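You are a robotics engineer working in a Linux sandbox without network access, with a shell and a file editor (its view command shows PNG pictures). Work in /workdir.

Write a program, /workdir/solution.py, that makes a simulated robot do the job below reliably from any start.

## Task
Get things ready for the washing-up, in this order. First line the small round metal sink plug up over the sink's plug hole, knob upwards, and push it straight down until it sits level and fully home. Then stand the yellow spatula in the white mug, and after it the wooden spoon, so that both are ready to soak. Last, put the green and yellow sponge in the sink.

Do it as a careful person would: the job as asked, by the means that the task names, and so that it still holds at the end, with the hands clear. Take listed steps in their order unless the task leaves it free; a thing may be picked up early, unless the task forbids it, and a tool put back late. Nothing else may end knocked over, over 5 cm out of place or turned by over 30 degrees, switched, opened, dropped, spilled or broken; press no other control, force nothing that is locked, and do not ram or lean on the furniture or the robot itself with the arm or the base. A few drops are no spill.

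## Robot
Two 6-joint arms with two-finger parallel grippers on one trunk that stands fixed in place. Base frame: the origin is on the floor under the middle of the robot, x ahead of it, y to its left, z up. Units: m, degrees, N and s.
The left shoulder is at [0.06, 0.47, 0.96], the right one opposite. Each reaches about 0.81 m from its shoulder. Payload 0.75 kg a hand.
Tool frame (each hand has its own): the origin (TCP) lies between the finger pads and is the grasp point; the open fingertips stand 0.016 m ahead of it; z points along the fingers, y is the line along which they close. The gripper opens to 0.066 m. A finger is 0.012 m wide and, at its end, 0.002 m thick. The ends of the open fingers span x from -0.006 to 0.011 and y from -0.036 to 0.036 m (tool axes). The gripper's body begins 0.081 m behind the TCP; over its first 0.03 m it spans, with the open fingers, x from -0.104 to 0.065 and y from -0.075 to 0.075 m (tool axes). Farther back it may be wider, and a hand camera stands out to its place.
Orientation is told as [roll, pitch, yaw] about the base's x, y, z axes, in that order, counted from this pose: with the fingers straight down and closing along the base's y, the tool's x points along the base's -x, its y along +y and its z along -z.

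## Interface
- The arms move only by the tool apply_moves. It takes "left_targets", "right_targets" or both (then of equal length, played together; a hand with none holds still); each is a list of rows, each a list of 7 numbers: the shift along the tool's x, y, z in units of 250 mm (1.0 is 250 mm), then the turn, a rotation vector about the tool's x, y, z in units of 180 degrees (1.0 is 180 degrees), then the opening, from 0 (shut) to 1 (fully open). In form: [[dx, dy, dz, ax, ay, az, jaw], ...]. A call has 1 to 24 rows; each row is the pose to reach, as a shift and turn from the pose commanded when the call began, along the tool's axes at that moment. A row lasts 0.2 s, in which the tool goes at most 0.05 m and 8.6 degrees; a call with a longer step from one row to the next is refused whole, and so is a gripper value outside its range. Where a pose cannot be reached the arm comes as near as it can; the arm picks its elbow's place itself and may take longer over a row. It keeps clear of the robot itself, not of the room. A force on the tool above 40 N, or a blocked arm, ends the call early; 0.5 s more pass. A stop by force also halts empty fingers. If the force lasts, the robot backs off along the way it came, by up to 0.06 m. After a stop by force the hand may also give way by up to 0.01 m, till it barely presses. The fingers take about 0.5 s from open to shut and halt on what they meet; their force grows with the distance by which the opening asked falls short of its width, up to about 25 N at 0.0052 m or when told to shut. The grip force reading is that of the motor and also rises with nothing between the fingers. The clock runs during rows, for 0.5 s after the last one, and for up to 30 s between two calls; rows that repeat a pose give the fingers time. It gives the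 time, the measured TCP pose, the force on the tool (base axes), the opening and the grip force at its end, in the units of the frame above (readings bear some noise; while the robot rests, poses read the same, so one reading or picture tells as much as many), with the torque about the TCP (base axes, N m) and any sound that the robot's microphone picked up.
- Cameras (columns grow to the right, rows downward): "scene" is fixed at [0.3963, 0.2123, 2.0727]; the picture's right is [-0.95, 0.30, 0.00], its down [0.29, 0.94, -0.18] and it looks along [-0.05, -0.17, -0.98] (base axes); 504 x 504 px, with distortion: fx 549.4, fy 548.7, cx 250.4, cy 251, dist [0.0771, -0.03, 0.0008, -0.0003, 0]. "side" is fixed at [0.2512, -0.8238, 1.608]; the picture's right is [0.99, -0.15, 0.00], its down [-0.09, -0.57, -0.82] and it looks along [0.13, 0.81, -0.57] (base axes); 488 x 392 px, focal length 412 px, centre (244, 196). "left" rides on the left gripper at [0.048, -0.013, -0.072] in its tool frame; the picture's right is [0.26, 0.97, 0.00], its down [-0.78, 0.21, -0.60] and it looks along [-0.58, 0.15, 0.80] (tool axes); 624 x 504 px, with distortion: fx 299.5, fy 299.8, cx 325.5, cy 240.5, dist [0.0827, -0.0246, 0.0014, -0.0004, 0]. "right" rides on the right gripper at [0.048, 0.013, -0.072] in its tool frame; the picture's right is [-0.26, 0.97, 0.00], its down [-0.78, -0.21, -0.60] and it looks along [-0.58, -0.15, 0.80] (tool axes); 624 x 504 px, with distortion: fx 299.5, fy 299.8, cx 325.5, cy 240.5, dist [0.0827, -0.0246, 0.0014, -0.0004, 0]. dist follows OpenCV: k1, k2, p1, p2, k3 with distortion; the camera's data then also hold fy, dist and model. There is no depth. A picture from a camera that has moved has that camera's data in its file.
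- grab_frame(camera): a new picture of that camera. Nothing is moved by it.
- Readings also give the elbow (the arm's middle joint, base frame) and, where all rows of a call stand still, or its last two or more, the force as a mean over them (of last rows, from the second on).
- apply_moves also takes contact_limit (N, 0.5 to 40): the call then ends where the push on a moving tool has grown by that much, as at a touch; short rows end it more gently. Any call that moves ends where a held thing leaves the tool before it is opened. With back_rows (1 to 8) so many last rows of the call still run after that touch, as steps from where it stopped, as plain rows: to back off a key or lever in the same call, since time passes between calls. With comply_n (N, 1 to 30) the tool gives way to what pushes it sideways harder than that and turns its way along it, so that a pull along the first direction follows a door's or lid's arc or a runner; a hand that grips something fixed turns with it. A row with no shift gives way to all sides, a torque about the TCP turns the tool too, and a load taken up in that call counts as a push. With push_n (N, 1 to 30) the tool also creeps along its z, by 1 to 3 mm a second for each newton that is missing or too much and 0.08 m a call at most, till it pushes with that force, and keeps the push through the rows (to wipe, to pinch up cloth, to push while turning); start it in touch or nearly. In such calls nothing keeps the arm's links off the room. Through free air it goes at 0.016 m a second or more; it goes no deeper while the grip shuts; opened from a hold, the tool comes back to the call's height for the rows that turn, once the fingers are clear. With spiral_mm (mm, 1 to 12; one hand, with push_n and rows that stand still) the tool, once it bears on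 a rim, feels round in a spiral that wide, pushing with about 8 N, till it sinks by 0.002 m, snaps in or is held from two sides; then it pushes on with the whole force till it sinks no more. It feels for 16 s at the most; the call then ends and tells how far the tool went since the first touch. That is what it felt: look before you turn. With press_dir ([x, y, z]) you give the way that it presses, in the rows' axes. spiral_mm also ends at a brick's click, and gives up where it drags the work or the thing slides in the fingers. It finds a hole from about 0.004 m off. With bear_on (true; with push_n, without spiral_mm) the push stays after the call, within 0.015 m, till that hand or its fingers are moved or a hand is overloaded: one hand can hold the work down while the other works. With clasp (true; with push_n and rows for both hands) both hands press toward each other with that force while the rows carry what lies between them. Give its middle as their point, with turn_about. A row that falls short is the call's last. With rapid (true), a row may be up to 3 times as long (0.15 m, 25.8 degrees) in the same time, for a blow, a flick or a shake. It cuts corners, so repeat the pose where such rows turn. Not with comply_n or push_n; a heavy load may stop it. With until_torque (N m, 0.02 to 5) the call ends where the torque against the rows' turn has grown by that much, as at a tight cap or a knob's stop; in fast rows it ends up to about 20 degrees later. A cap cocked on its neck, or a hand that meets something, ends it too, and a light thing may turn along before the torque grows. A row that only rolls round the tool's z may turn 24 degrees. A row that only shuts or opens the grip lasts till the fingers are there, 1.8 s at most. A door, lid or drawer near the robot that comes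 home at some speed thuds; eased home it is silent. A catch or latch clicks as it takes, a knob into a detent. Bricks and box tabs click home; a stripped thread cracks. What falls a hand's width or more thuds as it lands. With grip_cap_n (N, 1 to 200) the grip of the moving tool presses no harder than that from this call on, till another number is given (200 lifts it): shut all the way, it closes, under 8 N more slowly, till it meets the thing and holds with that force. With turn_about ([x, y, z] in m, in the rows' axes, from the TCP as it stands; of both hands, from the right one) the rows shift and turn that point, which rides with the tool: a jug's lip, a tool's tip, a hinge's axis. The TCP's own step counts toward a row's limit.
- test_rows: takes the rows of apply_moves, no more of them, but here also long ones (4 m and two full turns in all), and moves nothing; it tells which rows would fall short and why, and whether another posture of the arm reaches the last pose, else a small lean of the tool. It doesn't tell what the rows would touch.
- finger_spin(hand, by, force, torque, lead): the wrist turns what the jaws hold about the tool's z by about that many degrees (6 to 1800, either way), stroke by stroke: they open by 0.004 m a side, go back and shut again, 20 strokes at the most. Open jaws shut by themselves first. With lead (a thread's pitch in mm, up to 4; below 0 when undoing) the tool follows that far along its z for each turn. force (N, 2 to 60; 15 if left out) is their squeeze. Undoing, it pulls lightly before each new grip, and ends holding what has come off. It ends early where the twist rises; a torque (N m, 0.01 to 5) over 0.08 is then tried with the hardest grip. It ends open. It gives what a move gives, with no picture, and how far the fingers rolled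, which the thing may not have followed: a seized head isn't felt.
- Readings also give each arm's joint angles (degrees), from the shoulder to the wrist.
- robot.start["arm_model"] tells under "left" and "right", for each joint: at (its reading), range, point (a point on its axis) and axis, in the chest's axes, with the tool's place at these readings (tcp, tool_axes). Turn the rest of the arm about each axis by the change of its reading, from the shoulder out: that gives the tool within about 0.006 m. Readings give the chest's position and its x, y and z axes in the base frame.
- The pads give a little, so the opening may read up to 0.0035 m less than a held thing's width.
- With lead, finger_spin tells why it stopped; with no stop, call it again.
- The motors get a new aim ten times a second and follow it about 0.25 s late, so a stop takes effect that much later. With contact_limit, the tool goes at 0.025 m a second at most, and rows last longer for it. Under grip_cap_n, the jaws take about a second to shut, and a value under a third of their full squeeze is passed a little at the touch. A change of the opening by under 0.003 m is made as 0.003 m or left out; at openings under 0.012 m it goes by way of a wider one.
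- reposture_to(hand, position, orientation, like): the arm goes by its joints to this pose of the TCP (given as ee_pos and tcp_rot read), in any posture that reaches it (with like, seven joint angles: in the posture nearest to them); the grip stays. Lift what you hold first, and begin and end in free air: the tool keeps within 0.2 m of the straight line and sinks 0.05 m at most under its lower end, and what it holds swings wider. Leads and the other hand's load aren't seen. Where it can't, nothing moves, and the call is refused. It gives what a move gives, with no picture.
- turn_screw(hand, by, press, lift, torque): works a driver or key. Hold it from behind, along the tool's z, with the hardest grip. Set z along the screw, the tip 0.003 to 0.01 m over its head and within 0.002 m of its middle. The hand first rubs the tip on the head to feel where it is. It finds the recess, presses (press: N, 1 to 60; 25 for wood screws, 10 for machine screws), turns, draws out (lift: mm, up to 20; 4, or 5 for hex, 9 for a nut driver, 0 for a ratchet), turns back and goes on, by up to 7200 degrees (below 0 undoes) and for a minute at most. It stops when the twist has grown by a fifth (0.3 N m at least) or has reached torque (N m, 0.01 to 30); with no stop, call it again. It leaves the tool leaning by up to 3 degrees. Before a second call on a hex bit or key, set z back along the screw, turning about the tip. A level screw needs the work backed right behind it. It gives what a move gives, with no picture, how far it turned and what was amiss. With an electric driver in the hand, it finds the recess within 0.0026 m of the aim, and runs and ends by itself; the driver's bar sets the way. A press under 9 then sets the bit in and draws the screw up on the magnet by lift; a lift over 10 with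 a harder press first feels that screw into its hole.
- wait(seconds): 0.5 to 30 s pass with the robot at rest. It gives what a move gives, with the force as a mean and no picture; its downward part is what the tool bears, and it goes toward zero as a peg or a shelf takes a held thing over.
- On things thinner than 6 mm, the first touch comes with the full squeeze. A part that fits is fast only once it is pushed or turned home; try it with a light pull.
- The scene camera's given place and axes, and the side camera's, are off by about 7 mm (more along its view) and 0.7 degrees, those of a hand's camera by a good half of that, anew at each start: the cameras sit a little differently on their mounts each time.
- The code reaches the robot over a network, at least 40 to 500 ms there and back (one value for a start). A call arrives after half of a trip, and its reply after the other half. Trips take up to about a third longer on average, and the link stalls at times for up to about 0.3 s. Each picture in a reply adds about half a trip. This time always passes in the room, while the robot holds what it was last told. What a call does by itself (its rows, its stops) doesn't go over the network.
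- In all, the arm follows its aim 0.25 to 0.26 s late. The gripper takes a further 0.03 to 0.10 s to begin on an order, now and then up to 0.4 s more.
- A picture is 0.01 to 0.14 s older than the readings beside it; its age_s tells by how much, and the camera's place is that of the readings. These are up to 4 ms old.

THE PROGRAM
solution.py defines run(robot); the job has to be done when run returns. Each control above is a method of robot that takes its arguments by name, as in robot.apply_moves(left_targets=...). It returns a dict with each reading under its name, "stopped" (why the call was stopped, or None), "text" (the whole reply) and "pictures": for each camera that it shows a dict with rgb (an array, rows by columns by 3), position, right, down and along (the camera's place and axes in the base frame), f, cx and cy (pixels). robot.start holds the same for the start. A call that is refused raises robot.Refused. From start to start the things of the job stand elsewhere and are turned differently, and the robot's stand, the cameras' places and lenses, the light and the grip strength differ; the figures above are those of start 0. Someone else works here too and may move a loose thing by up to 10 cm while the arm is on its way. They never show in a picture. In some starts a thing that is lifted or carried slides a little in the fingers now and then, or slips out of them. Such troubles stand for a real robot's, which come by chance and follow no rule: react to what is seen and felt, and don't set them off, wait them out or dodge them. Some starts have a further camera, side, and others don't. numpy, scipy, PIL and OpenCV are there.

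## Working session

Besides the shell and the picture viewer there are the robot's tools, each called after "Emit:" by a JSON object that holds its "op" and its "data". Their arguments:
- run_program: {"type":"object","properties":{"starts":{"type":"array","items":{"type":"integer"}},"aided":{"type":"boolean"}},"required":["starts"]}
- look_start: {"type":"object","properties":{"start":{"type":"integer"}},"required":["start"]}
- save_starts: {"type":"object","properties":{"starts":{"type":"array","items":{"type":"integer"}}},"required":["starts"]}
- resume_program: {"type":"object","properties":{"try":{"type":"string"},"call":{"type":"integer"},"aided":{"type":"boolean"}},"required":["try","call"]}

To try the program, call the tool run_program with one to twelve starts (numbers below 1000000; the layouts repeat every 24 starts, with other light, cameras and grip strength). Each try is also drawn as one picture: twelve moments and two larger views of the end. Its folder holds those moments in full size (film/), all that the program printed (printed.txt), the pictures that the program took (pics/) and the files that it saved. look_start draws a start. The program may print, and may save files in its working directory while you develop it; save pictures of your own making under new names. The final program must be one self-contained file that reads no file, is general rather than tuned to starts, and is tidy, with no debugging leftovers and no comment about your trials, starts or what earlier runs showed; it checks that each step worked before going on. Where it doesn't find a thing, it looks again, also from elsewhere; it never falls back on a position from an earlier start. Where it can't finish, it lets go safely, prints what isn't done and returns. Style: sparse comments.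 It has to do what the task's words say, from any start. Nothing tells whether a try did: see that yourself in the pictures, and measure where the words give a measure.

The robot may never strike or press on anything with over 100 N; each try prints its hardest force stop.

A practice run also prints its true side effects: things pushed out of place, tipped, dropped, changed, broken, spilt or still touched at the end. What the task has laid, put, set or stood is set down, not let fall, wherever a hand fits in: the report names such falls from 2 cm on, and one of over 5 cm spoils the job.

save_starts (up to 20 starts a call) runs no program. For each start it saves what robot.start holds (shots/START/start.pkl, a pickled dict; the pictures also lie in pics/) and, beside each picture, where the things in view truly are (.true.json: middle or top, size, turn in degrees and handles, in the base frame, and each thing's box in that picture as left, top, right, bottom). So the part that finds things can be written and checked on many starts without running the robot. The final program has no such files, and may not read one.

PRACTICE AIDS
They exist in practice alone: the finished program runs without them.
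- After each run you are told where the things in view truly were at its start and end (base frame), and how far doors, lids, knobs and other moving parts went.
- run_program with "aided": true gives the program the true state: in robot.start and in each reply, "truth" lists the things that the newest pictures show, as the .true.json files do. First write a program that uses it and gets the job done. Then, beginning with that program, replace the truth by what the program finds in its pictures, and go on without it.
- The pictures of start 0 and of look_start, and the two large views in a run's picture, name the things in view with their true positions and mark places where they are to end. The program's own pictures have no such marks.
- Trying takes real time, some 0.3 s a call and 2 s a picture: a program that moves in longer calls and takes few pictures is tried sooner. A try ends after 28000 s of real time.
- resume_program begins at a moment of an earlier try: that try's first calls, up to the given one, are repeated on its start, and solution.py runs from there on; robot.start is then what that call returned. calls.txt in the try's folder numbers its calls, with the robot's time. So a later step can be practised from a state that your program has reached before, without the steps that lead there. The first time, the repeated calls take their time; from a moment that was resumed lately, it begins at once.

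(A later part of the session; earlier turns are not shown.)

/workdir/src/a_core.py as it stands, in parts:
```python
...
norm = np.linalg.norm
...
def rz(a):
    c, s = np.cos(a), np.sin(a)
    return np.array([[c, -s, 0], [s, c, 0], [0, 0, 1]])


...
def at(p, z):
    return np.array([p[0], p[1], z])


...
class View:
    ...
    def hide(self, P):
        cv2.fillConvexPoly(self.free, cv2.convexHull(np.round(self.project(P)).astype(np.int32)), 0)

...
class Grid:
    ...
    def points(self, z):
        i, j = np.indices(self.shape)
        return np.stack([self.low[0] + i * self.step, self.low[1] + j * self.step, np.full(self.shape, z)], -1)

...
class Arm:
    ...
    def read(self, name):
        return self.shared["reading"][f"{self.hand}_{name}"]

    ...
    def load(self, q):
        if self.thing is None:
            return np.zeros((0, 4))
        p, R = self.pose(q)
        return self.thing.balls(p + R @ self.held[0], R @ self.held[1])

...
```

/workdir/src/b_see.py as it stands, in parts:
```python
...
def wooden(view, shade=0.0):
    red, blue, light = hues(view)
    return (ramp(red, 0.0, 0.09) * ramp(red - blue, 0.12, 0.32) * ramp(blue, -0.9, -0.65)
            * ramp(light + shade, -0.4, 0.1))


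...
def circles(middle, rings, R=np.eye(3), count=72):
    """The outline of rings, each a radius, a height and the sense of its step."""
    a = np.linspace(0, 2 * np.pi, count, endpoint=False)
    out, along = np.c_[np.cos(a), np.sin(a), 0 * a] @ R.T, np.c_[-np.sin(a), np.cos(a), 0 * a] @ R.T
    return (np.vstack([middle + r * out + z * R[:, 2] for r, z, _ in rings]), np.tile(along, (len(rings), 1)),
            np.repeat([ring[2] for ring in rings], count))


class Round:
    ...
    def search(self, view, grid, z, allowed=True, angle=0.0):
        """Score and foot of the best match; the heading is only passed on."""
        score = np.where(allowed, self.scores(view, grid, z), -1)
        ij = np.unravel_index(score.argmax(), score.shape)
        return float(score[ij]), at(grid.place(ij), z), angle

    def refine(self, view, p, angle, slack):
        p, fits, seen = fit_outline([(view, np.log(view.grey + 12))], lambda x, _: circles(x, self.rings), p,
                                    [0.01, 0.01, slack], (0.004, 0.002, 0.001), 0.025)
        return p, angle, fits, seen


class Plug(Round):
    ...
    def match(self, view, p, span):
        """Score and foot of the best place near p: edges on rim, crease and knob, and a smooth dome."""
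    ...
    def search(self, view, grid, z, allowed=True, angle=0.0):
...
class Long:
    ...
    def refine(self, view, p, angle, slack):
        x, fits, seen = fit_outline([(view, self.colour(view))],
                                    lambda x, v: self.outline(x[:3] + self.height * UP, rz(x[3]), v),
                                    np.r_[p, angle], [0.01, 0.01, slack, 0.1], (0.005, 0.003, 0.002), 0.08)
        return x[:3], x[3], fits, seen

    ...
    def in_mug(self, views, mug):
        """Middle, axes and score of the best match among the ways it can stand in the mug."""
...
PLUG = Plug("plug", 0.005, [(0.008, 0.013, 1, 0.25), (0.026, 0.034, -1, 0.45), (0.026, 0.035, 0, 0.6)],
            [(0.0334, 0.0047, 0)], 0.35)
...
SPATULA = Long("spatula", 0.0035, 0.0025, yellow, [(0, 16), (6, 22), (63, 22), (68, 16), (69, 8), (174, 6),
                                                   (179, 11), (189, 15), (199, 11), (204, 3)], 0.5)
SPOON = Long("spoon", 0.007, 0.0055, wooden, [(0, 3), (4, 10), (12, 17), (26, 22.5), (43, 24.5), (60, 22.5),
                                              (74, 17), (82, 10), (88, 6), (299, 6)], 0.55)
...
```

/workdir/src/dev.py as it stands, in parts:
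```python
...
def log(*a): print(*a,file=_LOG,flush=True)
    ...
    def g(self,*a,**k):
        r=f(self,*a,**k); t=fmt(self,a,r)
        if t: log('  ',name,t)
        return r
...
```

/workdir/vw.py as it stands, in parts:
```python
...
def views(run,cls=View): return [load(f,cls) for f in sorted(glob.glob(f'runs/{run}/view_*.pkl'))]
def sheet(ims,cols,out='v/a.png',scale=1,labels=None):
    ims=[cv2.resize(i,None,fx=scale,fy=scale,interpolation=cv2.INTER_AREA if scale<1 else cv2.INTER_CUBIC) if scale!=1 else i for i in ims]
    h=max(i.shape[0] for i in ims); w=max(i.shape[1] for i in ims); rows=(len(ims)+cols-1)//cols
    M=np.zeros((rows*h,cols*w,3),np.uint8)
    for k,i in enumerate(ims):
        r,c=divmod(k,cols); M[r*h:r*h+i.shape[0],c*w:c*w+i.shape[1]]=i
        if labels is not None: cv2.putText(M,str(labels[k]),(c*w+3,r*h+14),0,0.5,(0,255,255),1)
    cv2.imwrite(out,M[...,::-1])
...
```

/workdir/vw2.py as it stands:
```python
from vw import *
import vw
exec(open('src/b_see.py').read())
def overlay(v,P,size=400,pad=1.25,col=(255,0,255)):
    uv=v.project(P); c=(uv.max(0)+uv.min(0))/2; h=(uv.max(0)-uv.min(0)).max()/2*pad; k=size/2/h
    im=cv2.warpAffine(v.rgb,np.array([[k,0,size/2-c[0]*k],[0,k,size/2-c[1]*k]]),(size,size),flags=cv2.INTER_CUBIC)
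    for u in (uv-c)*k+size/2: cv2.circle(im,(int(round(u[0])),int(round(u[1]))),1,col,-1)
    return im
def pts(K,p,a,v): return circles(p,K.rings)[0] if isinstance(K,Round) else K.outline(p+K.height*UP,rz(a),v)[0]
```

Emit:
{"op": "run_program", "data": {"starts": [19,23,10,11,12,13,14,15], "aided": true}}

```text
start 19: the program ran to its end; ended at 326 s after 217 calls; force stops 0; side effects: none; picture: runs/029_start19/film.png
truly, at the start (base frame, m): plug middle [0.391, -0.117, 0.925], turned -180.0 degrees; kitchen sink plug hole top [0.673, -0.16, 0.74], turned -90.0 degrees; spatula middle [0.45, 0.318, 0.913], turned -90.0 degrees; mug middle [0.546, 0.303, 0.957], turned -173.0 degrees; wooden spoon middle [0.383, 0.145, 0.918], turned -93.0 degrees; sponge middle [0.379, -0.307, 0.93]; sink bowl inside top [0.643, -0.16, 0.74], turned -90.0 degrees; milk pan middle [0.464, -0.782, 1.007], turned 160.0 degrees
truly, at the end (base frame, m): plug middle [0.673, -0.16, 0.753], turned 170.0 degrees; kitchen sink plug hole top [0.673, -0.16, 0.74], turned -90.0 degrees; spatula middle [0.598, 0.305, 1.01], turned -1.0 degrees; mug middle [0.546, 0.303, 0.957], turned -173.0 degrees; wooden spoon middle [0.527, 0.3, 1.065], turned 9.0 degrees; sponge middle [0.573, -0.102, 0.756]; sink bowl inside top [0.643, -0.16, 0.74], turned -90.0 degrees; milk pan middle [0.464, -0.782, 1.007], turned 160.0 degrees
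truly, parts that move: kettle switch turns from 0 (shut) to 14 (open) degrees: 0 at the start, 0 to 0 on the way, 0 at the end; top kitchen unit drawer slides from 0 (shut) to 475 (open) mm: 0 at the start, 0 to 0 on the way, 0 at the end; tap spout turns from 0 (shut) to 60 (open) degrees: 0 at the start, 0 to 0 on the way, 0 at the end; tap lever turns from 0 (shut) to 40 (open) degrees: 0 at the start, 0 to 0 on the way, 0 at the end; second kitchen unit drawer slides from 0 (shut) to 475 (open) mm: 0 at the start, 0 to 0 on the way, 0 at the end; kitchen unit sink cupboard door turns from 0 (shut) to 94 (open) degrees: 0 at the start, 0 to 0 on the way, 0 at the end; kettle lid turns from 0 (shut) to 82 (open) degrees: -0 at the start, -0 to -0 on the way, -0 at the end; third kitchen unit drawer slides from 0 (shut) to 475 (open) mm: 0 at the start, 0 to 0 on the way, 0 at the end
All done.

start 23: the program ran to its end; ended at 280 s after 161 calls; force stops 0; side effects: none; picture: runs/029_start23/film.png
truly, at the start (base frame, m): plug middle [0.323, -0.215, 0.923], turned 25.0 degrees; kitchen sink plug hole top [0.623, -0.211, 0.74], turned -90.0 degrees; spatula middle [0.37, 0.269, 0.913], turned -99.0 degrees; mug middle [0.48, 0.318, 0.957], turned 66.0 degrees; wooden spoon middle [0.406, 0.078, 0.918], turned 176.0 degrees; sponge middle [0.33, -0.396, 0.926]; sink bowl inside top [0.593, -0.211, 0.74], turned -90.0 degrees; kettle lid middle [0.671, 0.264, 1.125], turned to -0.0 degrees (shut 0.0, open 82.0); kettle switch middle [0.573, 0.212, 0.948], turned to 0.0 degrees (shut 0.0, open 14.0)
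truly, at the end (base frame, m): plug middle [0.621, -0.21, 0.753], turned 5.0 degrees; kitchen sink plug hole top [0.623, -0.211, 0.74], turned -90.0 degrees; spatula middle [0.508, 0.304, 1.012], turned 3.0 degrees; mug middle [0.48, 0.318, 0.957], turned 66.0 degrees; wooden spoon middle [0.428, 0.298, 1.062], turned 3.0 degrees; sponge middle [0.534, -0.119, 0.756]; sink bowl inside top [0.593, -0.211, 0.74], turned -90.0 degrees; milk pan middle [0.414, -0.832, 1.007], turned 160.0 degrees
truly, parts that move: kettle lid turns from 0 (shut) to 82 (open) degrees: -0 at the start, -0 to -0 on the way, -0 at the end; kettle switch turns from 0 (shut) to 14 (open) degrees: 0 at the start, 0 to 0 on the way, 0 at the end; top kitchen unit drawer slides from 0 (shut) to 475 (open) mm: 0 at the start, 0 to 0 on the way, 0 at the end; tap spout turns from 0 (shut) to 60 (open) degrees: 0 at the start, 0 to 0 on the way, 0 at the end; tap lever turns from 0 (shut) to 40 (open) degrees: 0 at the start, 0 to 0 on the way, 0 at the end; second kitchen unit drawer slides from 0 (shut) to 475 (open) mm: 0 at the start, 0 to 0 on the way, 0 at the end; kitchen unit sink cupboard door turns from 0 (shut) to 94 (open) degrees: 0 at the start, 0 to 0 on the way, 0 at the end; wall cupboard light button slides from 0 (shut) to 2 (open) mm: -0 at the start, -0 to -0 on the way, -0 at the end
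All done.

start 10: the program ran to its end; ended at 373 s after 193 calls; force stops 0; side effects: none; picture: runs/029_start10/film.png
truly, at the start (base frame, m): plug middle [0.375, -0.14, 0.923], turned -100.0 degrees; kitchen sink plug hole top [0.673, -0.211, 0.74], turned -90.0 degrees; spatula middle [0.464, 0.34, 0.913], turned -13.0 degrees; mug middle [0.558, 0.2, 0.957], turned -98.0 degrees; wooden spoon middle [0.358, 0.122, 0.918], turned -91.0 degrees; sponge middle [0.371, -0.271, 0.927]; sink bowl inside top [0.643, -0.211, 0.74], turned -90.0 degrees
truly, at the end (base frame, m): plug middle [0.676, -0.212, 0.753], turned -123.0 degrees; kitchen sink plug hole top [0.673, -0.211, 0.74], turned -90.0 degrees; spatula middle [0.591, 0.205, 1.008], turned -20.0 degrees; mug middle [0.558, 0.2, 0.957], turned -99.0 degrees; wooden spoon middle [0.567, 0.166, 1.044], turned 105.0 degrees; sponge middle [0.553, -0.174, 0.756]; sink bowl inside top [0.643, -0.211, 0.74], turned -90.0 degrees
truly, parts that move: kettle switch turns from 0 (shut) to 14 (open) degrees: 0 at the start, 0 to 0 on the way, 0 at the end; top kitchen unit drawer slides from 0 (shut) to 475 (open) mm: 0 at the start, 0 to 0 on the way, 0 at the end; tap spout turns from 0 (shut) to 60 (open) degrees: 0 at the start, 0 to 0 on the way, 0 at the end; tap lever turns from 0 (shut) to 40 (open) degrees: 0 at the start, 0 to 0 on the way, 0 at the end; second kitchen unit drawer slides from 0 (shut) to 475 (open) mm: 0 at the start, 0 to 0 on the way, 0 at the end; kitchen unit sink cupboard door turns from 0 (shut) to 94 (open) degrees: 0 at the start, 0 to 0 on the way, 0 at the end; kettle lid turns from 0 (shut) to 82 (open) degrees: -0 at the start, -0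 to -0 on the way, -0 at the end; wall cupboard light button slides from 0 (shut) to 2 (open) mm: -0 at the start, -0 to -0 on the way, -0 at the end
All done.

start 11: the program ran to its end; ended at 323 s after 168 calls; force stops 0; side effects: none; picture: runs/029_start11/film.png
truly, at the start (base frame, m): plug middle [0.323, -0.125, 0.923], turned 69.0 degrees; kitchen sink plug hole top [0.623, -0.26, 0.74], turned -90.0 degrees; spatula middle [0.4, 0.218, 0.913], turned -90.0 degrees; mug middle [0.503, 0.061, 0.957], turned -92.0 degrees; wooden spoon middle [0.33, 0.1, 0.918], turned -90.0 degrees; sponge middle [0.325, -0.276, 0.926]; sink bowl inside top [0.593, -0.26, 0.74], turned -90.0 degrees
truly, at the end (base frame, m): plug middle [0.62, -0.261, 0.753], turned 36.0 degrees; kitchen sink plug hole top [0.623, -0.26, 0.74], turned -90.0 degrees; spatula middle [0.536, 0.065, 1.012], turned -24.0 degrees; mug middle [0.503, 0.061, 0.957], turned -92.0 degrees; wooden spoon middle [0.461, 0.095, 1.062], turned -23.0 degrees; sponge middle [0.536, -0.171, 0.756]; sink bowl inside top [0.593, -0.26, 0.74], turned -90.0 degrees
truly, parts that move: kettle switch turns from 0 (shut) to 14 (open) degrees: 0 at the start, 0 to 0 on the way, 0 at the end; top kitchen unit drawer slides from 0 (shut) to 475 (open) mm: 0 at the start, 0 to 0 on the way, 0 at the end; kettle lid turns from 0 (shut) to 82 (open) degrees: -0 at the start, -0 to -0 on the way, -0 at the end; tap spout turns from 0 (shut) to 60 (open) degrees: 0 at the start, 0 to 0 on the way, 0 at the end; tap lever turns from 0 (shut) to 40 (open) degrees: 0 at the start, 0 to 0 on the way, 0 at the end; second kitchen unit drawer slides from 0 (shut) to 475 (open) mm: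 0 at the start, 0 to 0 on the way, 0 at the end; kitchen unit sink cupboard door turns from 0 (shut) to 94 (open) degrees: 0 at the start, 0 to 0 on the way, 0 at the end
All done.

start 12: the program ran to its end; ended at 286 s after 183 calls; force stops 0; side effects: none; picture: runs/029_start12/film.png
truly, at the start (base frame, m): plug middle [0.323, -0.152, 0.923], turned -105.0 degrees; kitchen sink plug hole top [0.623, -0.211, 0.74], turned -90.0 degrees; spatula middle [0.4, 0.267, 0.913], turned -90.0 degrees; mug middle [0.456, 0.081, 0.957], turned -152.0 degrees; wooden spoon middle [0.321, 0.123, 0.918], turned 83.0 degrees; sponge middle [0.334, -0.281, 0.926]; sink bowl inside top [0.593, -0.211, 0.74], turned -90.0 degrees; kettle lid middle [0.671, 0.264, 1.125], turned to -0.0 degrees (shut 0.0, open 82.0); kettle switch middle [0.573, 0.212, 0.948], turned to 0.0 degrees (shut 0.0, open 14.0)
truly, at the end (base frame, m): plug middle [0.625, -0.213, 0.753], turned -128.0 degrees; kitchen sink plug hole top [0.623, -0.211, 0.74], turned -90.0 degrees; spatula middle [0.563, 0.059, 1.011], turned -5.0 degrees; mug middle [0.513, 0.052, 0.957], turned -146.0 degrees; wooden spoon middle [0.483, 0.07, 1.062], turned -12.0 degrees; sponge middle [0.541, -0.12, 0.756]; sink bowl inside top [0.593, -0.211, 0.74], turned -90.0 degrees; milk pan middle [0.414, -0.832, 1.007], turned 160.0 degrees
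truly, parts that move: kettle lid turns from 0 (shut) to 82 (open) degrees: -0 at the start, -0 to -0 on the way, -0 at the end; kettle switch turns from 0 (shut) to 14 (open) degrees: 0 at the start, 0 to 0 on the way, 0 at the end; top kitchen unit drawer slides from 0 (shut) to 475 (open) mm: 0 at the start, 0 to 0 on the way, 0 at the end; tap spout turns from 0 (shut) to 60 (open) degrees: 0 at the start, 0 to 0 on the way, 0 at the end; tap lever turns from 0 (shut) to 40 (open) degrees: 0 at the start, 0 to 0 on the way, 0 at the end; second kitchen unit drawer slides from 0 (shut) to 475 (open) mm: 0 at the start, 0 to 0 on the way, 0 at the end; kitchen unit sink cupboard door turns from 0 (shut) to 94 (open) degrees: 0 at the start, 0 to 0 on the way, 0 at the end
All done.

start 13: the program ran to its end; ended at 354 s after 209 calls; force stops 1, the hardest at 40 N; side effects: none; picture: runs/029_start13/film.png
truly, at the start (base frame, m): plug middle [0.365, -0.081, 0.923], turned 166.0 degrees; kitchen sink plug hole top [0.673, -0.21, 0.74], turned -90.0 degrees; spatula middle [0.427, 0.357, 0.913], turned -173.0 degrees; mug middle [0.55, 0.208, 0.957], turned 90.0 degrees; wooden spoon middle [0.44, 0.146, 0.918], turned 79.0 degrees; sponge middle [0.386, -0.278, 0.927]; sink bowl inside top [0.643, -0.21, 0.74], turned -90.0 degrees
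truly, at the end (base frame, m): plug middle [0.67, -0.211, 0.753], turned 130.0 degrees; kitchen sink plug hole top [0.673, -0.21, 0.74], turned -90.0 degrees; spatula middle [0.585, 0.191, 1.01], turned 1.0 degrees; mug middle [0.55, 0.208, 0.957], turned 90.0 degrees; wooden spoon middle [0.511, 0.187, 1.064], turned 7.0 degrees; sponge middle [0.575, -0.152, 0.756]; sink bowl inside top [0.643, -0.21, 0.74], turned -90.0 degrees
truly, parts that move: kettle switch turns from 0 (shut) to 14 (open) degrees: 0 at the start, 0 to 0 on the way, 0 at the end; top kitchen unit drawer slides from 0 (shut) to 475 (open) mm: 0 at the start, 0 to 0 on the way, 0 at the end; tap spout turns from 0 (shut) to 60 (open) degrees: 0 at the start, 0 to 0 on the way, 0 at the end; tap lever turns from 0 (shut) to 40 (open) degrees: 0 at the start, 0 to 0 on the way, 0 at the end; second kitchen unit drawer slides from 0 (shut) to 475 (open) mm: 0 at the start, 0 to 0 on the way, 0 at the end; kitchen unit sink cupboard door turns from 0 (shut) to 94 (open) degrees: 0 at the start, 0 to 0 on the way, 0 at the end; kettle lid turns from 0 (shut) to 82 (open) degrees: -0 at the start, -0 to -0 on the way, -0 at the end
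All done.

start 14: the program ran to its end; ended at 296 s after 176 calls; force stops 0; side effects: none; picture: runs/029_start14/film.png
truly, at the start (base frame, m): plug middle [0.327, -0.166, 0.923], turned -47.0 degrees; kitchen sink plug hole top [0.623, -0.261, 0.74], turned -90.0 degrees; spatula middle [0.453, 0.285, 0.913], turned 46.0 degrees; mug middle [0.468, 0.041, 0.957], turned -7.0 degrees; wooden spoon middle [0.33, 0.1, 0.918], turned -90.0 degrees; sponge middle [0.31, -0.296, 0.926]; sink bowl inside top [0.593, -0.261, 0.74], turned -90.0 degrees
truly, at the end (base frame, m): plug middle [0.622, -0.26, 0.753], turned -78.0 degrees; kitchen sink plug hole top [0.623, -0.261, 0.74], turned -90.0 degrees; spatula middle [0.483, 0.031, 1.011], turned -19.0 degrees; mug middle [0.468, 0.041, 0.957], turned -7.0 degrees; wooden spoon middle [0.409, 0.061, 1.063], turned -26.0 degrees; sponge middle [0.534, -0.165, 0.756]; sink bowl inside top [0.593, -0.261, 0.74], turned -90.0 degrees; milk pan middle [0.414, -0.882, 1.007], turned 160.0 degrees
truly, parts that move: kettle switch turns from 0 (shut) to 14 (open) degrees: 0 at the start, 0 to 0 on the way, 0 at the end; top kitchen unit drawer slides from 0 (shut) to 475 (open) mm: 0 at the start, 0 to 0 on the way, 0 at the end; kettle lid turns from 0 (shut) to 82 (open) degrees: -0 at the start, -0 to -0 on the way, -0 at the end; tap spout turns from 0 (shut) to 60 (open) degrees: 0 at the start, 0 to 0 on the way, 0 at the end; tap lever turns from 0 (shut) to 40 (open) degrees: 0 at the start, 0 to 0 on the way, 0 at the end; second kitchen unit drawer slides from 0 (shut) to 475 (open) mm: 0 at the start, 0 to 0 on the way, 0 at the end; kitchen unit sink cupboard door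 turns from 0 (shut) to 94 (open) degrees: 0 at the start, 0 to 0 on the way, 0 at the end
All done.

start 15: the program ran to its end; ended at 287 s after 185 calls; force stops 0; side effects: none; picture: runs/029_start15/film.png
truly, at the start (base frame, m): plug middle [0.261, -0.098, 0.923], turned -93.0 degrees; kitchen sink plug hole top [0.573, -0.211, 0.74], turned -90.0 degrees; spatula middle [0.433, 0.278, 0.913], turned -55.0 degrees; mug middle [0.414, 0.08, 0.957], turned 169.0 degrees; wooden spoon middle [0.28, 0.15, 0.918], turned -90.0 degrees; sponge middle [0.267, -0.205, 0.926]; sink bowl inside top [0.543, -0.211, 0.74], turned -90.0 degrees; kettle lid middle [0.621, 0.264, 1.125], turned to -0.0 degrees (shut 0.0, open 82.0); kettle switch middle [0.523, 0.212, 0.948], turned to 0.0 degrees (shut 0.0, open 14.0); kettle middle [0.62, 0.236, 1.024], turned -90.0 degrees; tap spout middle [0.7, -0.211, 1.182], turned to 0.0 degrees (shut 0.0, open 60.0)
truly, at the end (base frame, m): plug middle [0.573, -0.213, 0.753], turned -117.0 degrees; kitchen sink plug hole top [0.573, -0.211, 0.74], turned -90.0 degrees; spatula middle [0.466, 0.07, 1.011], turned -11.0 degrees; mug middle [0.414, 0.08, 0.957], turned 169.0 degrees; wooden spoon middle [0.392, 0.084, 1.064], turned -11.0 degrees; sponge middle [0.464, -0.143, 0.756]; sink bowl inside top [0.543, -0.211, 0.74], turned -90.0 degrees; milk pan middle [0.364, -0.832, 1.007], turned 160.0 degrees
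truly, parts that move: kettle lid turns from 0 (shut) to 82 (open) degrees: -0 at the start, -0 to -0 on the way, -0 at the end; kettle switch turns from 0 (shut) to 14 (open) degrees: 0 at the start, 0 to 0 on the way, 0 at the end; tap spout turns from 0 (shut) to 60 (open) degrees: 0 at the start, 0 to 0 on the way, 0 at the end; top kitchen unit drawer slides from 0 (shut) to 475 (open) mm: 0 at the start, 0 to 0 on the way, 0 at the end; tap lever turns from 0 (shut) to 40 (open) degrees: 0 at the start, 0 to 0 on the way, 0 at the end; second kitchen unit drawer slides from 0 (shut) to 475 (open) mm: 0 at the start, 0 to 0 on the way, 0 at the end; kitchen unit sink cupboard door turns from 0 (shut) to 94 (open) degrees: 0 at the start, 0 to 0 on the way, 0 at the end
All done.
```

```bash
cd /workdir; for s in 19 23 10 11 12 13 14 15; do echo == $s; grep -n -E "STOP|FAILED|in_mug|heard|grip right \(0,\)" runs/029_start$s/log.txt | grep -v "spot =>" | sed 's/  */ /g; s/stopped in row//; s/the commanded.*//' | cut -c1-84; done; ls runs/029_start10/film
```

```text
== 19
75: grip right (0,) -> 0.0191 force 33.1
77: STOP right 57.5  5 (right hand): the held thing left the tool; 
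79: pick => FAILED
105: grip right (0,) -> 0.0191 force 33.2
201: STOP left 154.4  3 (left hand): the held thing left the tool; 
203: insert => FAILED
277: in_mug spatula 1.00 tip [-32. -8. 6.] lean 36 toward 4
355: in_mug spoon 1.00 tip [-8. 16. 6.] lean 12 toward -153
398: grip right (0,) -> 0.0088 force 31.7
== 23
69: grip right (0,) -> 0.0196 force 33.0
173: in_mug spatula 1.00 tip [-32. 4. 4.] lean 36 toward 0
246: in_mug spoon 1.00 tip [-8. 8. 3.] lean 13 toward -169
289: grip right (0,) -> 0.007 force 25.2
== 10
70: grip right (0,) -> 0.0189 force 33.3
209: in_mug spatula 1.00 tip [-32. -8. 4.] lean 37 toward 7
294: in_mug spoon 1.00 tip [-16. 20. 5.] lean 30 toward -72
344: grip right (0,) -> 0.0073 force 18.6
== 11
69: grip right (0,) -> 0.0194 force 32.6
173: in_mug spatula 1.00 tip [-32. 0. 6.] lean 36 toward -15
251: in_mug spoon 0.79 tip [-4. -4. 6.] lean 17 toward 153
304: grip right (0,) -> 0.0049 force 33.0
== 12
76: grip right (0,) -> 0.0196 force 21.9
190: in_mug spatula 1.00 tip [-32. -8. 6.] lean 36 toward 4
269: in_mug spoon 0.58 tip [-12. -4. 6.] lean 14 toward 158
270: stands => FAILED
281: in_mug spoon 0.65 tip [-8. 8. 8.] lean 18 toward -146
329: grip right (0,) -> 0.0075 force 19.4
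== 13
69: grip right (0,) -> 0.0191 force 19.9
174: in_mug spatula 1.00 tip [-32. -8. 7.] lean 35 toward 8
203: confirm => FAILED
206: pick => FAILED
227: confirm => FAILED
230: pick => FAILED
306: in_mug spoon 0.88 tip [-12. 0. 8.] lean 10 toward 180
349: grip right (0,) -> 0.0079 force 17.8
354: STOP right 303.3  10 (right hand): the held thing left the tool; 
398: grip right (0,) -> 0.0205 force 20.4
400: STOP right 331.5  4 (right hand): the force on the tool passed its limit at 40 
== 14
74: grip right (0,) -> 0.0196 force 21.0
201: in_mug spatula 1.00 tip [-32. -8. 5.] lean 35 toward -8
272: in_mug spoon 0.74 tip [ -8. -12. 5.] lean 15 toward 135
315: grip right (0,) -> 0.01 force 19.2
== 15
69: grip right (0,) -> 0.0192 force 33.0
201: in_mug spatula 1.00 tip [-32. -4. 7.] lean 35 toward -4
281: in_mug spoon 0.70 tip [4. 8. 7.] lean 15 toward 180
334: grip right (0,) -> 0.0067 force 19.2
00_0s.png
01_29s.png
02_51s.png
03_82s.png
04_105s.png
05_138s.png
06_161s.png
07_201s.png
08_236s.png
09_289s.png
10_330s.png
11_373s.png
```

View /workdir/runs/029_start10/film.png

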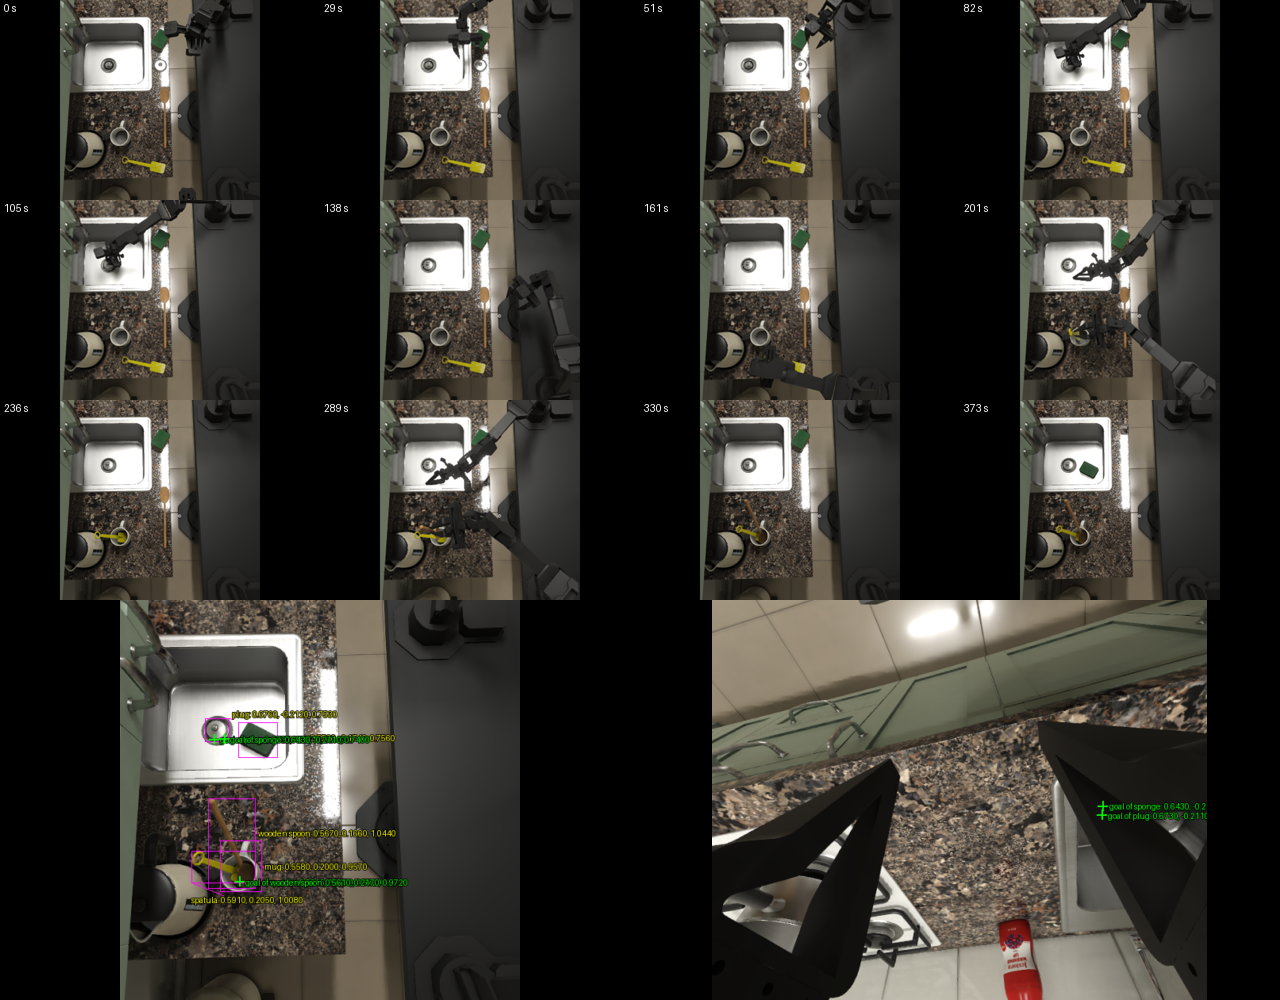

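```bash
cd /workdir; sed -n '188,206p;216,230p' runs/029_start13/log.txt | grep -v -E "route|mug|spot" | sed 's/  */ /g; s/err.* F / F /' | cut -c1-120;  sed -n '345,412p' runs/029_start13/log.txt | grep -E "mv|TRUE|grip|choose|refine.*fits 0.[6-9]" | sed 's/  */ /g; s/err.* F / F /' | cut -c1-110; cat > x1.py <<'E'
from vw2 import *
V=views('029_start13')
import re
ids=[int(m) for m in re.findall(r'view (\d+) (?:left|right)[^\n]*\n(?:      TRUE[^\n]*\n)*(?:   (?:search|refine)[^\n]*\n)*   confirm => FAILED',open('runs/029_start13/log.txt').read())]
print(ids)
ims=[]
for i in ids:
    v=V[i]; ims+=[v.rgb,np.repeat((wooden(v)*v.free*255).astype(np.uint8)[...,None],3,2)]
sheet(ims,4,scale=0.6)
E
python3 x1.py
```

```text
 choose spoon cost 0.6 p [-0.0216 0. 0.0197] tilt 16 yaw 0 open 0.036
 grip left (0.036,) -> 0.0356 force 0.1
 mv l 179.8 n 35 to [0.4477 0.1283 1.0033]  F [-20 22 -10] w 0.0356 
 view 30 left t 180.9 fixed True tcp [0.448 0.1283 1.0029] innov [ 0.2 0.1 -0.4] [ 0. -0.2 -0.1]
 search spoon 0.30 [0.4531 0.1542 0.91 ] 80
 refine spoon [0.4522 0.1546 0.909 ] 79 fits 0.71 seen 0.61
 confirm => True
 mv l 183.2 n 2 to [0.448 0.1331 0.9637]  F [ 21 -23 6] w 0.0356 
 view 31 left t 184.4 fixed False tcp [0.448 0.1332 0.9639] innov [0. 0.1 0.2] [-0. -0. 0.]
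 search spoon 0.26 [0.4517 0.1561 0.91 ] 79
 refine spoon [0.4529 0.1542 0.9098] 79 fits 0.47 seen 0.63
 confirm => FAILED
 search spoon 0.26 [0.4517 0.1571 0.91 ] 79
 pick => FAILED
 view 34 scene
 choose spoon cost 0.6 p [-0.0216 0. 0.0197] tilt 16 yaw 0 open 0.036
 grip left (0.036,) -> 0.0356 force 0.0
 mv l 197.1 n 34 to [0.4493 0.1266 1.0051]  F [ 4 -5 6] w 0.0356 
 view 35 left t 198.2 fixed True tcp [0.4491 0.1264 1.0047] innov [-0.2 -0.2 -0.4] [ 0. -0. -0.]
 search spoon 0.28 [0.453 0.1561 0.91 ] 80
 refine spoon [0.4522 0.1519 0.9099] 79 fits 0.60 seen 0.62
 confirm => FAILED
 search spoon 0.27 [0.451 0.1541 0.91 ] 79
 pick => FAILED
 mv r 294.2 n 1 to [ 0.3666 -0.3041 0.9471]  F [1 0 5] w 0.0659 
 mv r 295.5 n 1 to [ 0.3681 -0.3058 0.9333]  F [0 2 8] w 0.0659 
 grip right (0,) -> 0.0079 force 17.8
 mv r 300.2 n 3 to [ 0.3687 -0.3062 0.9748]  F [ 3 4 -13] w 0.0079 
 mv r 303.3 n 30 to [ 0.5788 -0.2126 0.95 ]  F [26 9 4] w 0.0 stopped in row 10 (right hand): the held thing l
 TRUE sponge (0.446, -0.287, 0.93) None None
 refine sponge [ 0.4521 -0.2857 0.91 ] 141 fits 0.67 seen 1.00
 choose sponge cost -0.6 p [ 0.0299 -0.0149 0.0244] tilt 12 yaw -225 open 0.066
 mv r 313.4 n 47 to [ 0.4446 -0.2523 1.0654]  F [15 10 6] w 0.0659 
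 mv r 317.2 n 4 to [ 0.4462 -0.2515 1.0077]  F [1 2 6] w 0.0659 
 mv r 318.5 n 1 to [ 0.4457 -0.2526 1.0037]  F [12 9 4] w 0.0659 
 refine sponge [ 0.4601 -0.2804 0.9175] 141 fits 0.69 seen 0.83
 mv r 321.6 n 2 to [ 0.4471 -0.2517 0.9685]  F [-3 -3 2] w 0.0659 
 refine sponge [ 0.4595 -0.2799 0.917 ] 140 fits 0.96 seen 0.73
 mv r 324.5 n 1 to [ 0.446 -0.2478 0.9481]  F [2 1 6] w 0.0659 
 mv r 325.8 n 1 to [ 0.4461 -0.2482 0.9457]  F [-1 1 4] w 0.0659 
 mv r 327.1 n 1 to [ 0.4472 -0.2514 0.9327]  F [3 1 6] w 0.0659 
 grip right (0,) -> 0.0205 force 20.4
 mv r 331.5 n 4 to [ 0.4377 -0.2526 0.9334]  F [-12 -8 -3] w 0.0187 stopped in row 4 (right hand): the force o
 mv r 333.7 n 3 to [ 0.479 -0.2523 0.9458]  F [-12 -7 -3] w 0.0126 
 mv r 335.6 n 3 to [ 0.4804 -0.2521 0.9917]  F [ 0 1 -8] w 0.0126 
 mv r 343.4 n 49 to [ 0.5942 -0.1909 0.8061]  F [4 2 4] w 0.0126 
 mv r 345.1 n 2 to [ 0.5917 -0.1873 0.7636]  F [5 1 3] w 0.0126 
 mv r 349.3 n 6 to [ 0.5964 -0.1899 0.8633]  F [10 4 -6] w 0.0659 
 mv r 353.6 n 21 to [ 0.2374 -0.5205 1.1214]  F [ 9 -2 7] w 0.0659 
 TRUE sponge (0.575, -0.152, 0.756) None None
[31, 35]
```

View /workdir/v/a.png

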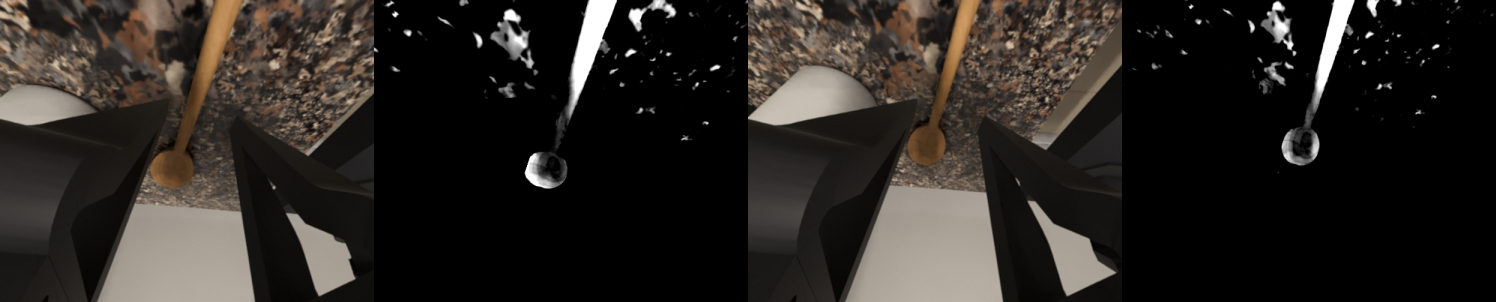

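```bash
cd /workdir; cat > x7.py <<'E'
from vw2 import *
import re,glob
from itertools import product
C=np.array(list(product((0.0455,-0.0455),(0.0305,-0.0305),(0,))))
L=pickle.load(open('lay.pkl','rb'))
base=wooden
res={0:[],0.4:[],0.8:[]}
for r in sorted(glob.glob('runs/02[59]_*')):
    s=int(r.split('start')[1]); txt=open(r+'/log.txt').read(); V=views(r[5:])
    hole=np.array([float(x) for x in re.search(r'refine plug hole \[([^\]]*)\]',txt).group(1).split()])
    sv=[v for v in V if v.tag=='right' and 'sponge' in v.places and v.tool_p[2]<0.975 and norm((v.tool_p-v.places['sponge'][0])[:2])<0.06 and v.held[0] is not None]
    if sv:
        p,a=sv[0].places['sponge']; P,A=L[s]['sponge']
        print(s,'est %.1f true %.1f'%(1000*((p+C@rz(a).T)[:,0].max()-hole[0]+0.252),1000*((P+C@rz(A).T)[:,0].max()-L[s]['hole'][0]+0.252)),end=' | ')
    for v in V:
        if v.tag=='left' and 'spoon' in v.places and v.width<0.04 and v.width>0.02 and v.tool_p[2]<1.07:
            old,ang=v.places['spoon']
            if abs((rz(ang).T@(v.tool_p-old))[1])>0.015 or norm((v.tool_p-old)[:2])>0.1: continue
            for sh in res:
                SPOON.colour=lambda view,shade=0,sh=sh:base(view,sh)
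                span=0.2; g=Grid(old-span,old+span,0.002)
                sc,p,a=SPOON.search(v,g,old[2],norm(g.points(old[2])-old,axis=-1)<0.02,ang); f=SPOON.refine(v,p,a,0.001)
                res[sh].append((sc/max(f[3],0.6),f[2]))
print()
for sh,x in res.items(): x=np.array(x); print(sh,len(x),np.sort(x[:,0])[:8].round(2),np.median(x[:,0]).round(2),np.sort(x[:,1])[:8].round(2),np.median(x[:,1]).round(2))
E
python3 x7.py
```

```text
0 est -5.2 true 0.5 | 19 est 10.3 true 12.0 | 4 est -7.4 true -2.5 | 5 est -9.0 true -6.0 | 6 est -9.0 true -5.3 | 7 est -20.5 true -14.6 | 9 est -25.2 true -21.5 | 10 est -8.7 true -0.1 | 11 est -7.1 true -2.4 | 12 est -10.9 true -6.5 | 13 est -3.3 true 4.9 | 14 est -33.7 true -30.5 | 15 est -8.0 true -6.2 | 19 est 8.9 true 12.0 | 23 est -11.3 true -8.5 | 
0 41 [0.08 0.41 0.45 0.49 0.49 0.5  0.52 0.64] 0.86 [0.15 0.54 0.55 0.55 0.56 0.58 0.58 0.59] 0.67
0.4 41 [0.12 0.64 0.66 0.74 0.78 0.78 0.8  0.8 ] 0.91 [0.07 0.48 0.51 0.55 0.57 0.58 0.59 0.59] 0.78
0.8 41 [0.13 0.64 0.66 0.74 0.78 0.78 0.8  0.8 ] 0.91 [0.08 0.48 0.51 0.52 0.54 0.55 0.57 0.59] 0.78
```

```bash
cd /workdir; cat > x8.py <<'E'
from vw2 import *
import re,glob
def mask(view,mug):
    wall = circles(mug, [(0.042, 0, 0), (0.042, 0.095, 0)])[0]; view.hide(wall[(wall - mug) @ at(view.p - mug, 0) > 0]); return view
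ims=[]
for r in sorted(glob.glob('runs/029_*')):
    txt=open(r+'/log.txt').read(); V=views(r[5:]); out=r[9:]
    for name in ('spatula','spoon'):
        k=int(re.findall(r'view (\d+) scene',txt[:txt.index('in_mug '+name)])[-1]); vs=V[k-2:k+1]; mug=vs[-1].places['mug'][0]; vs=[mask(v,mug) for v in vs]
        for gain in (1,1.6):
            SPOON.colour=lambda view,shade=0:np.minimum(1,gain*wooden(view,shade))
            out+=' | %s %.2f'%(name[:3],SPOON.in_mug(vs,mug)[2])
        if name=='spoon':
            out+=str([round(SPOON.in_mug([v],mug)[2],2) for v in vs])
            if r[-2:] in ('12','15'):
                for v in vs[:2]: ims+=[v.rgb,np.repeat((wooden(v,0.8)*v.free*255).astype(np.uint8)[...,None],3,2)]
    v=[v for v in V if v.tag=='scene'][-1]; mug=v.places['mug'][0]; mask(v,mug)
    out+=' end %.2f %.2f'%(SPOON.in_mug([v],mug)[2],SPATULA.in_mug([v],mug)[2])
    hole=np.array([float(x) for x in re.search(r'refine plug hole \[([^\]]*)\]',txt).group(1).split()])
    sc,p=PLUG.match(v,hole,0.03); out+=' plug %.2f %s'%(sc,np.round((p-hole)[:2]*1000,1))
    print(out)
sheet(ims,4,scale=0.55)
E
python3 x8.py
```

```text
start10 | spa 0.10 | spa 0.11 | spo 1.00 | spo 1.00[1.0, 1.0, 1.0] end 1.00 1.00 plug 0.57 [2.4 2.4]
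start11 | spa 0.12 | spa 0.14 | spo 0.79 | spo 0.79[1.0, 0.88, 0.88] end 0.88 1.00 plug 0.48 [-2.4  2.4]
start12 | spa 0.14 | spa 0.19 | spo 0.58 | spo 0.58[1.0, 1.0, 0.54] end 0.49 1.00 plug 0.48 [ 1.2 -3.6]
start13 | spa 0.15 | spa 0.16 | spo 0.88 | spo 0.88[1.0, 1.0, 0.87] end 0.86 1.00 plug 0.60 [-3.6 -1.2]
start14 | spa 0.13 | spa 0.19 | spo 0.74 | spo 0.76[1.0, 0.88, 0.98] end 0.98 1.00 plug 0.47 [-4.8  1.2]
start15 | spa 0.16 | spa 0.17 | spo 0.70 | spo 0.71[1.0, 1.0, 0.52] end 0.53 1.00 plug 0.47 [ 1.2 -1.2]
start19 | spa 0.09 | spa 0.12 | spo 1.00 | spo 1.00[1.0, 1.0, 1.0] end 1.00 1.00 plug 0.47 [-2.4  2.4]
start23 | spa 0.08 | spa 0.11 | spo 1.00 | spo 1.00[1.0, 1.0, 1.0] end 1.00 1.00 plug 0.40 [-1.2 -1.2]
```

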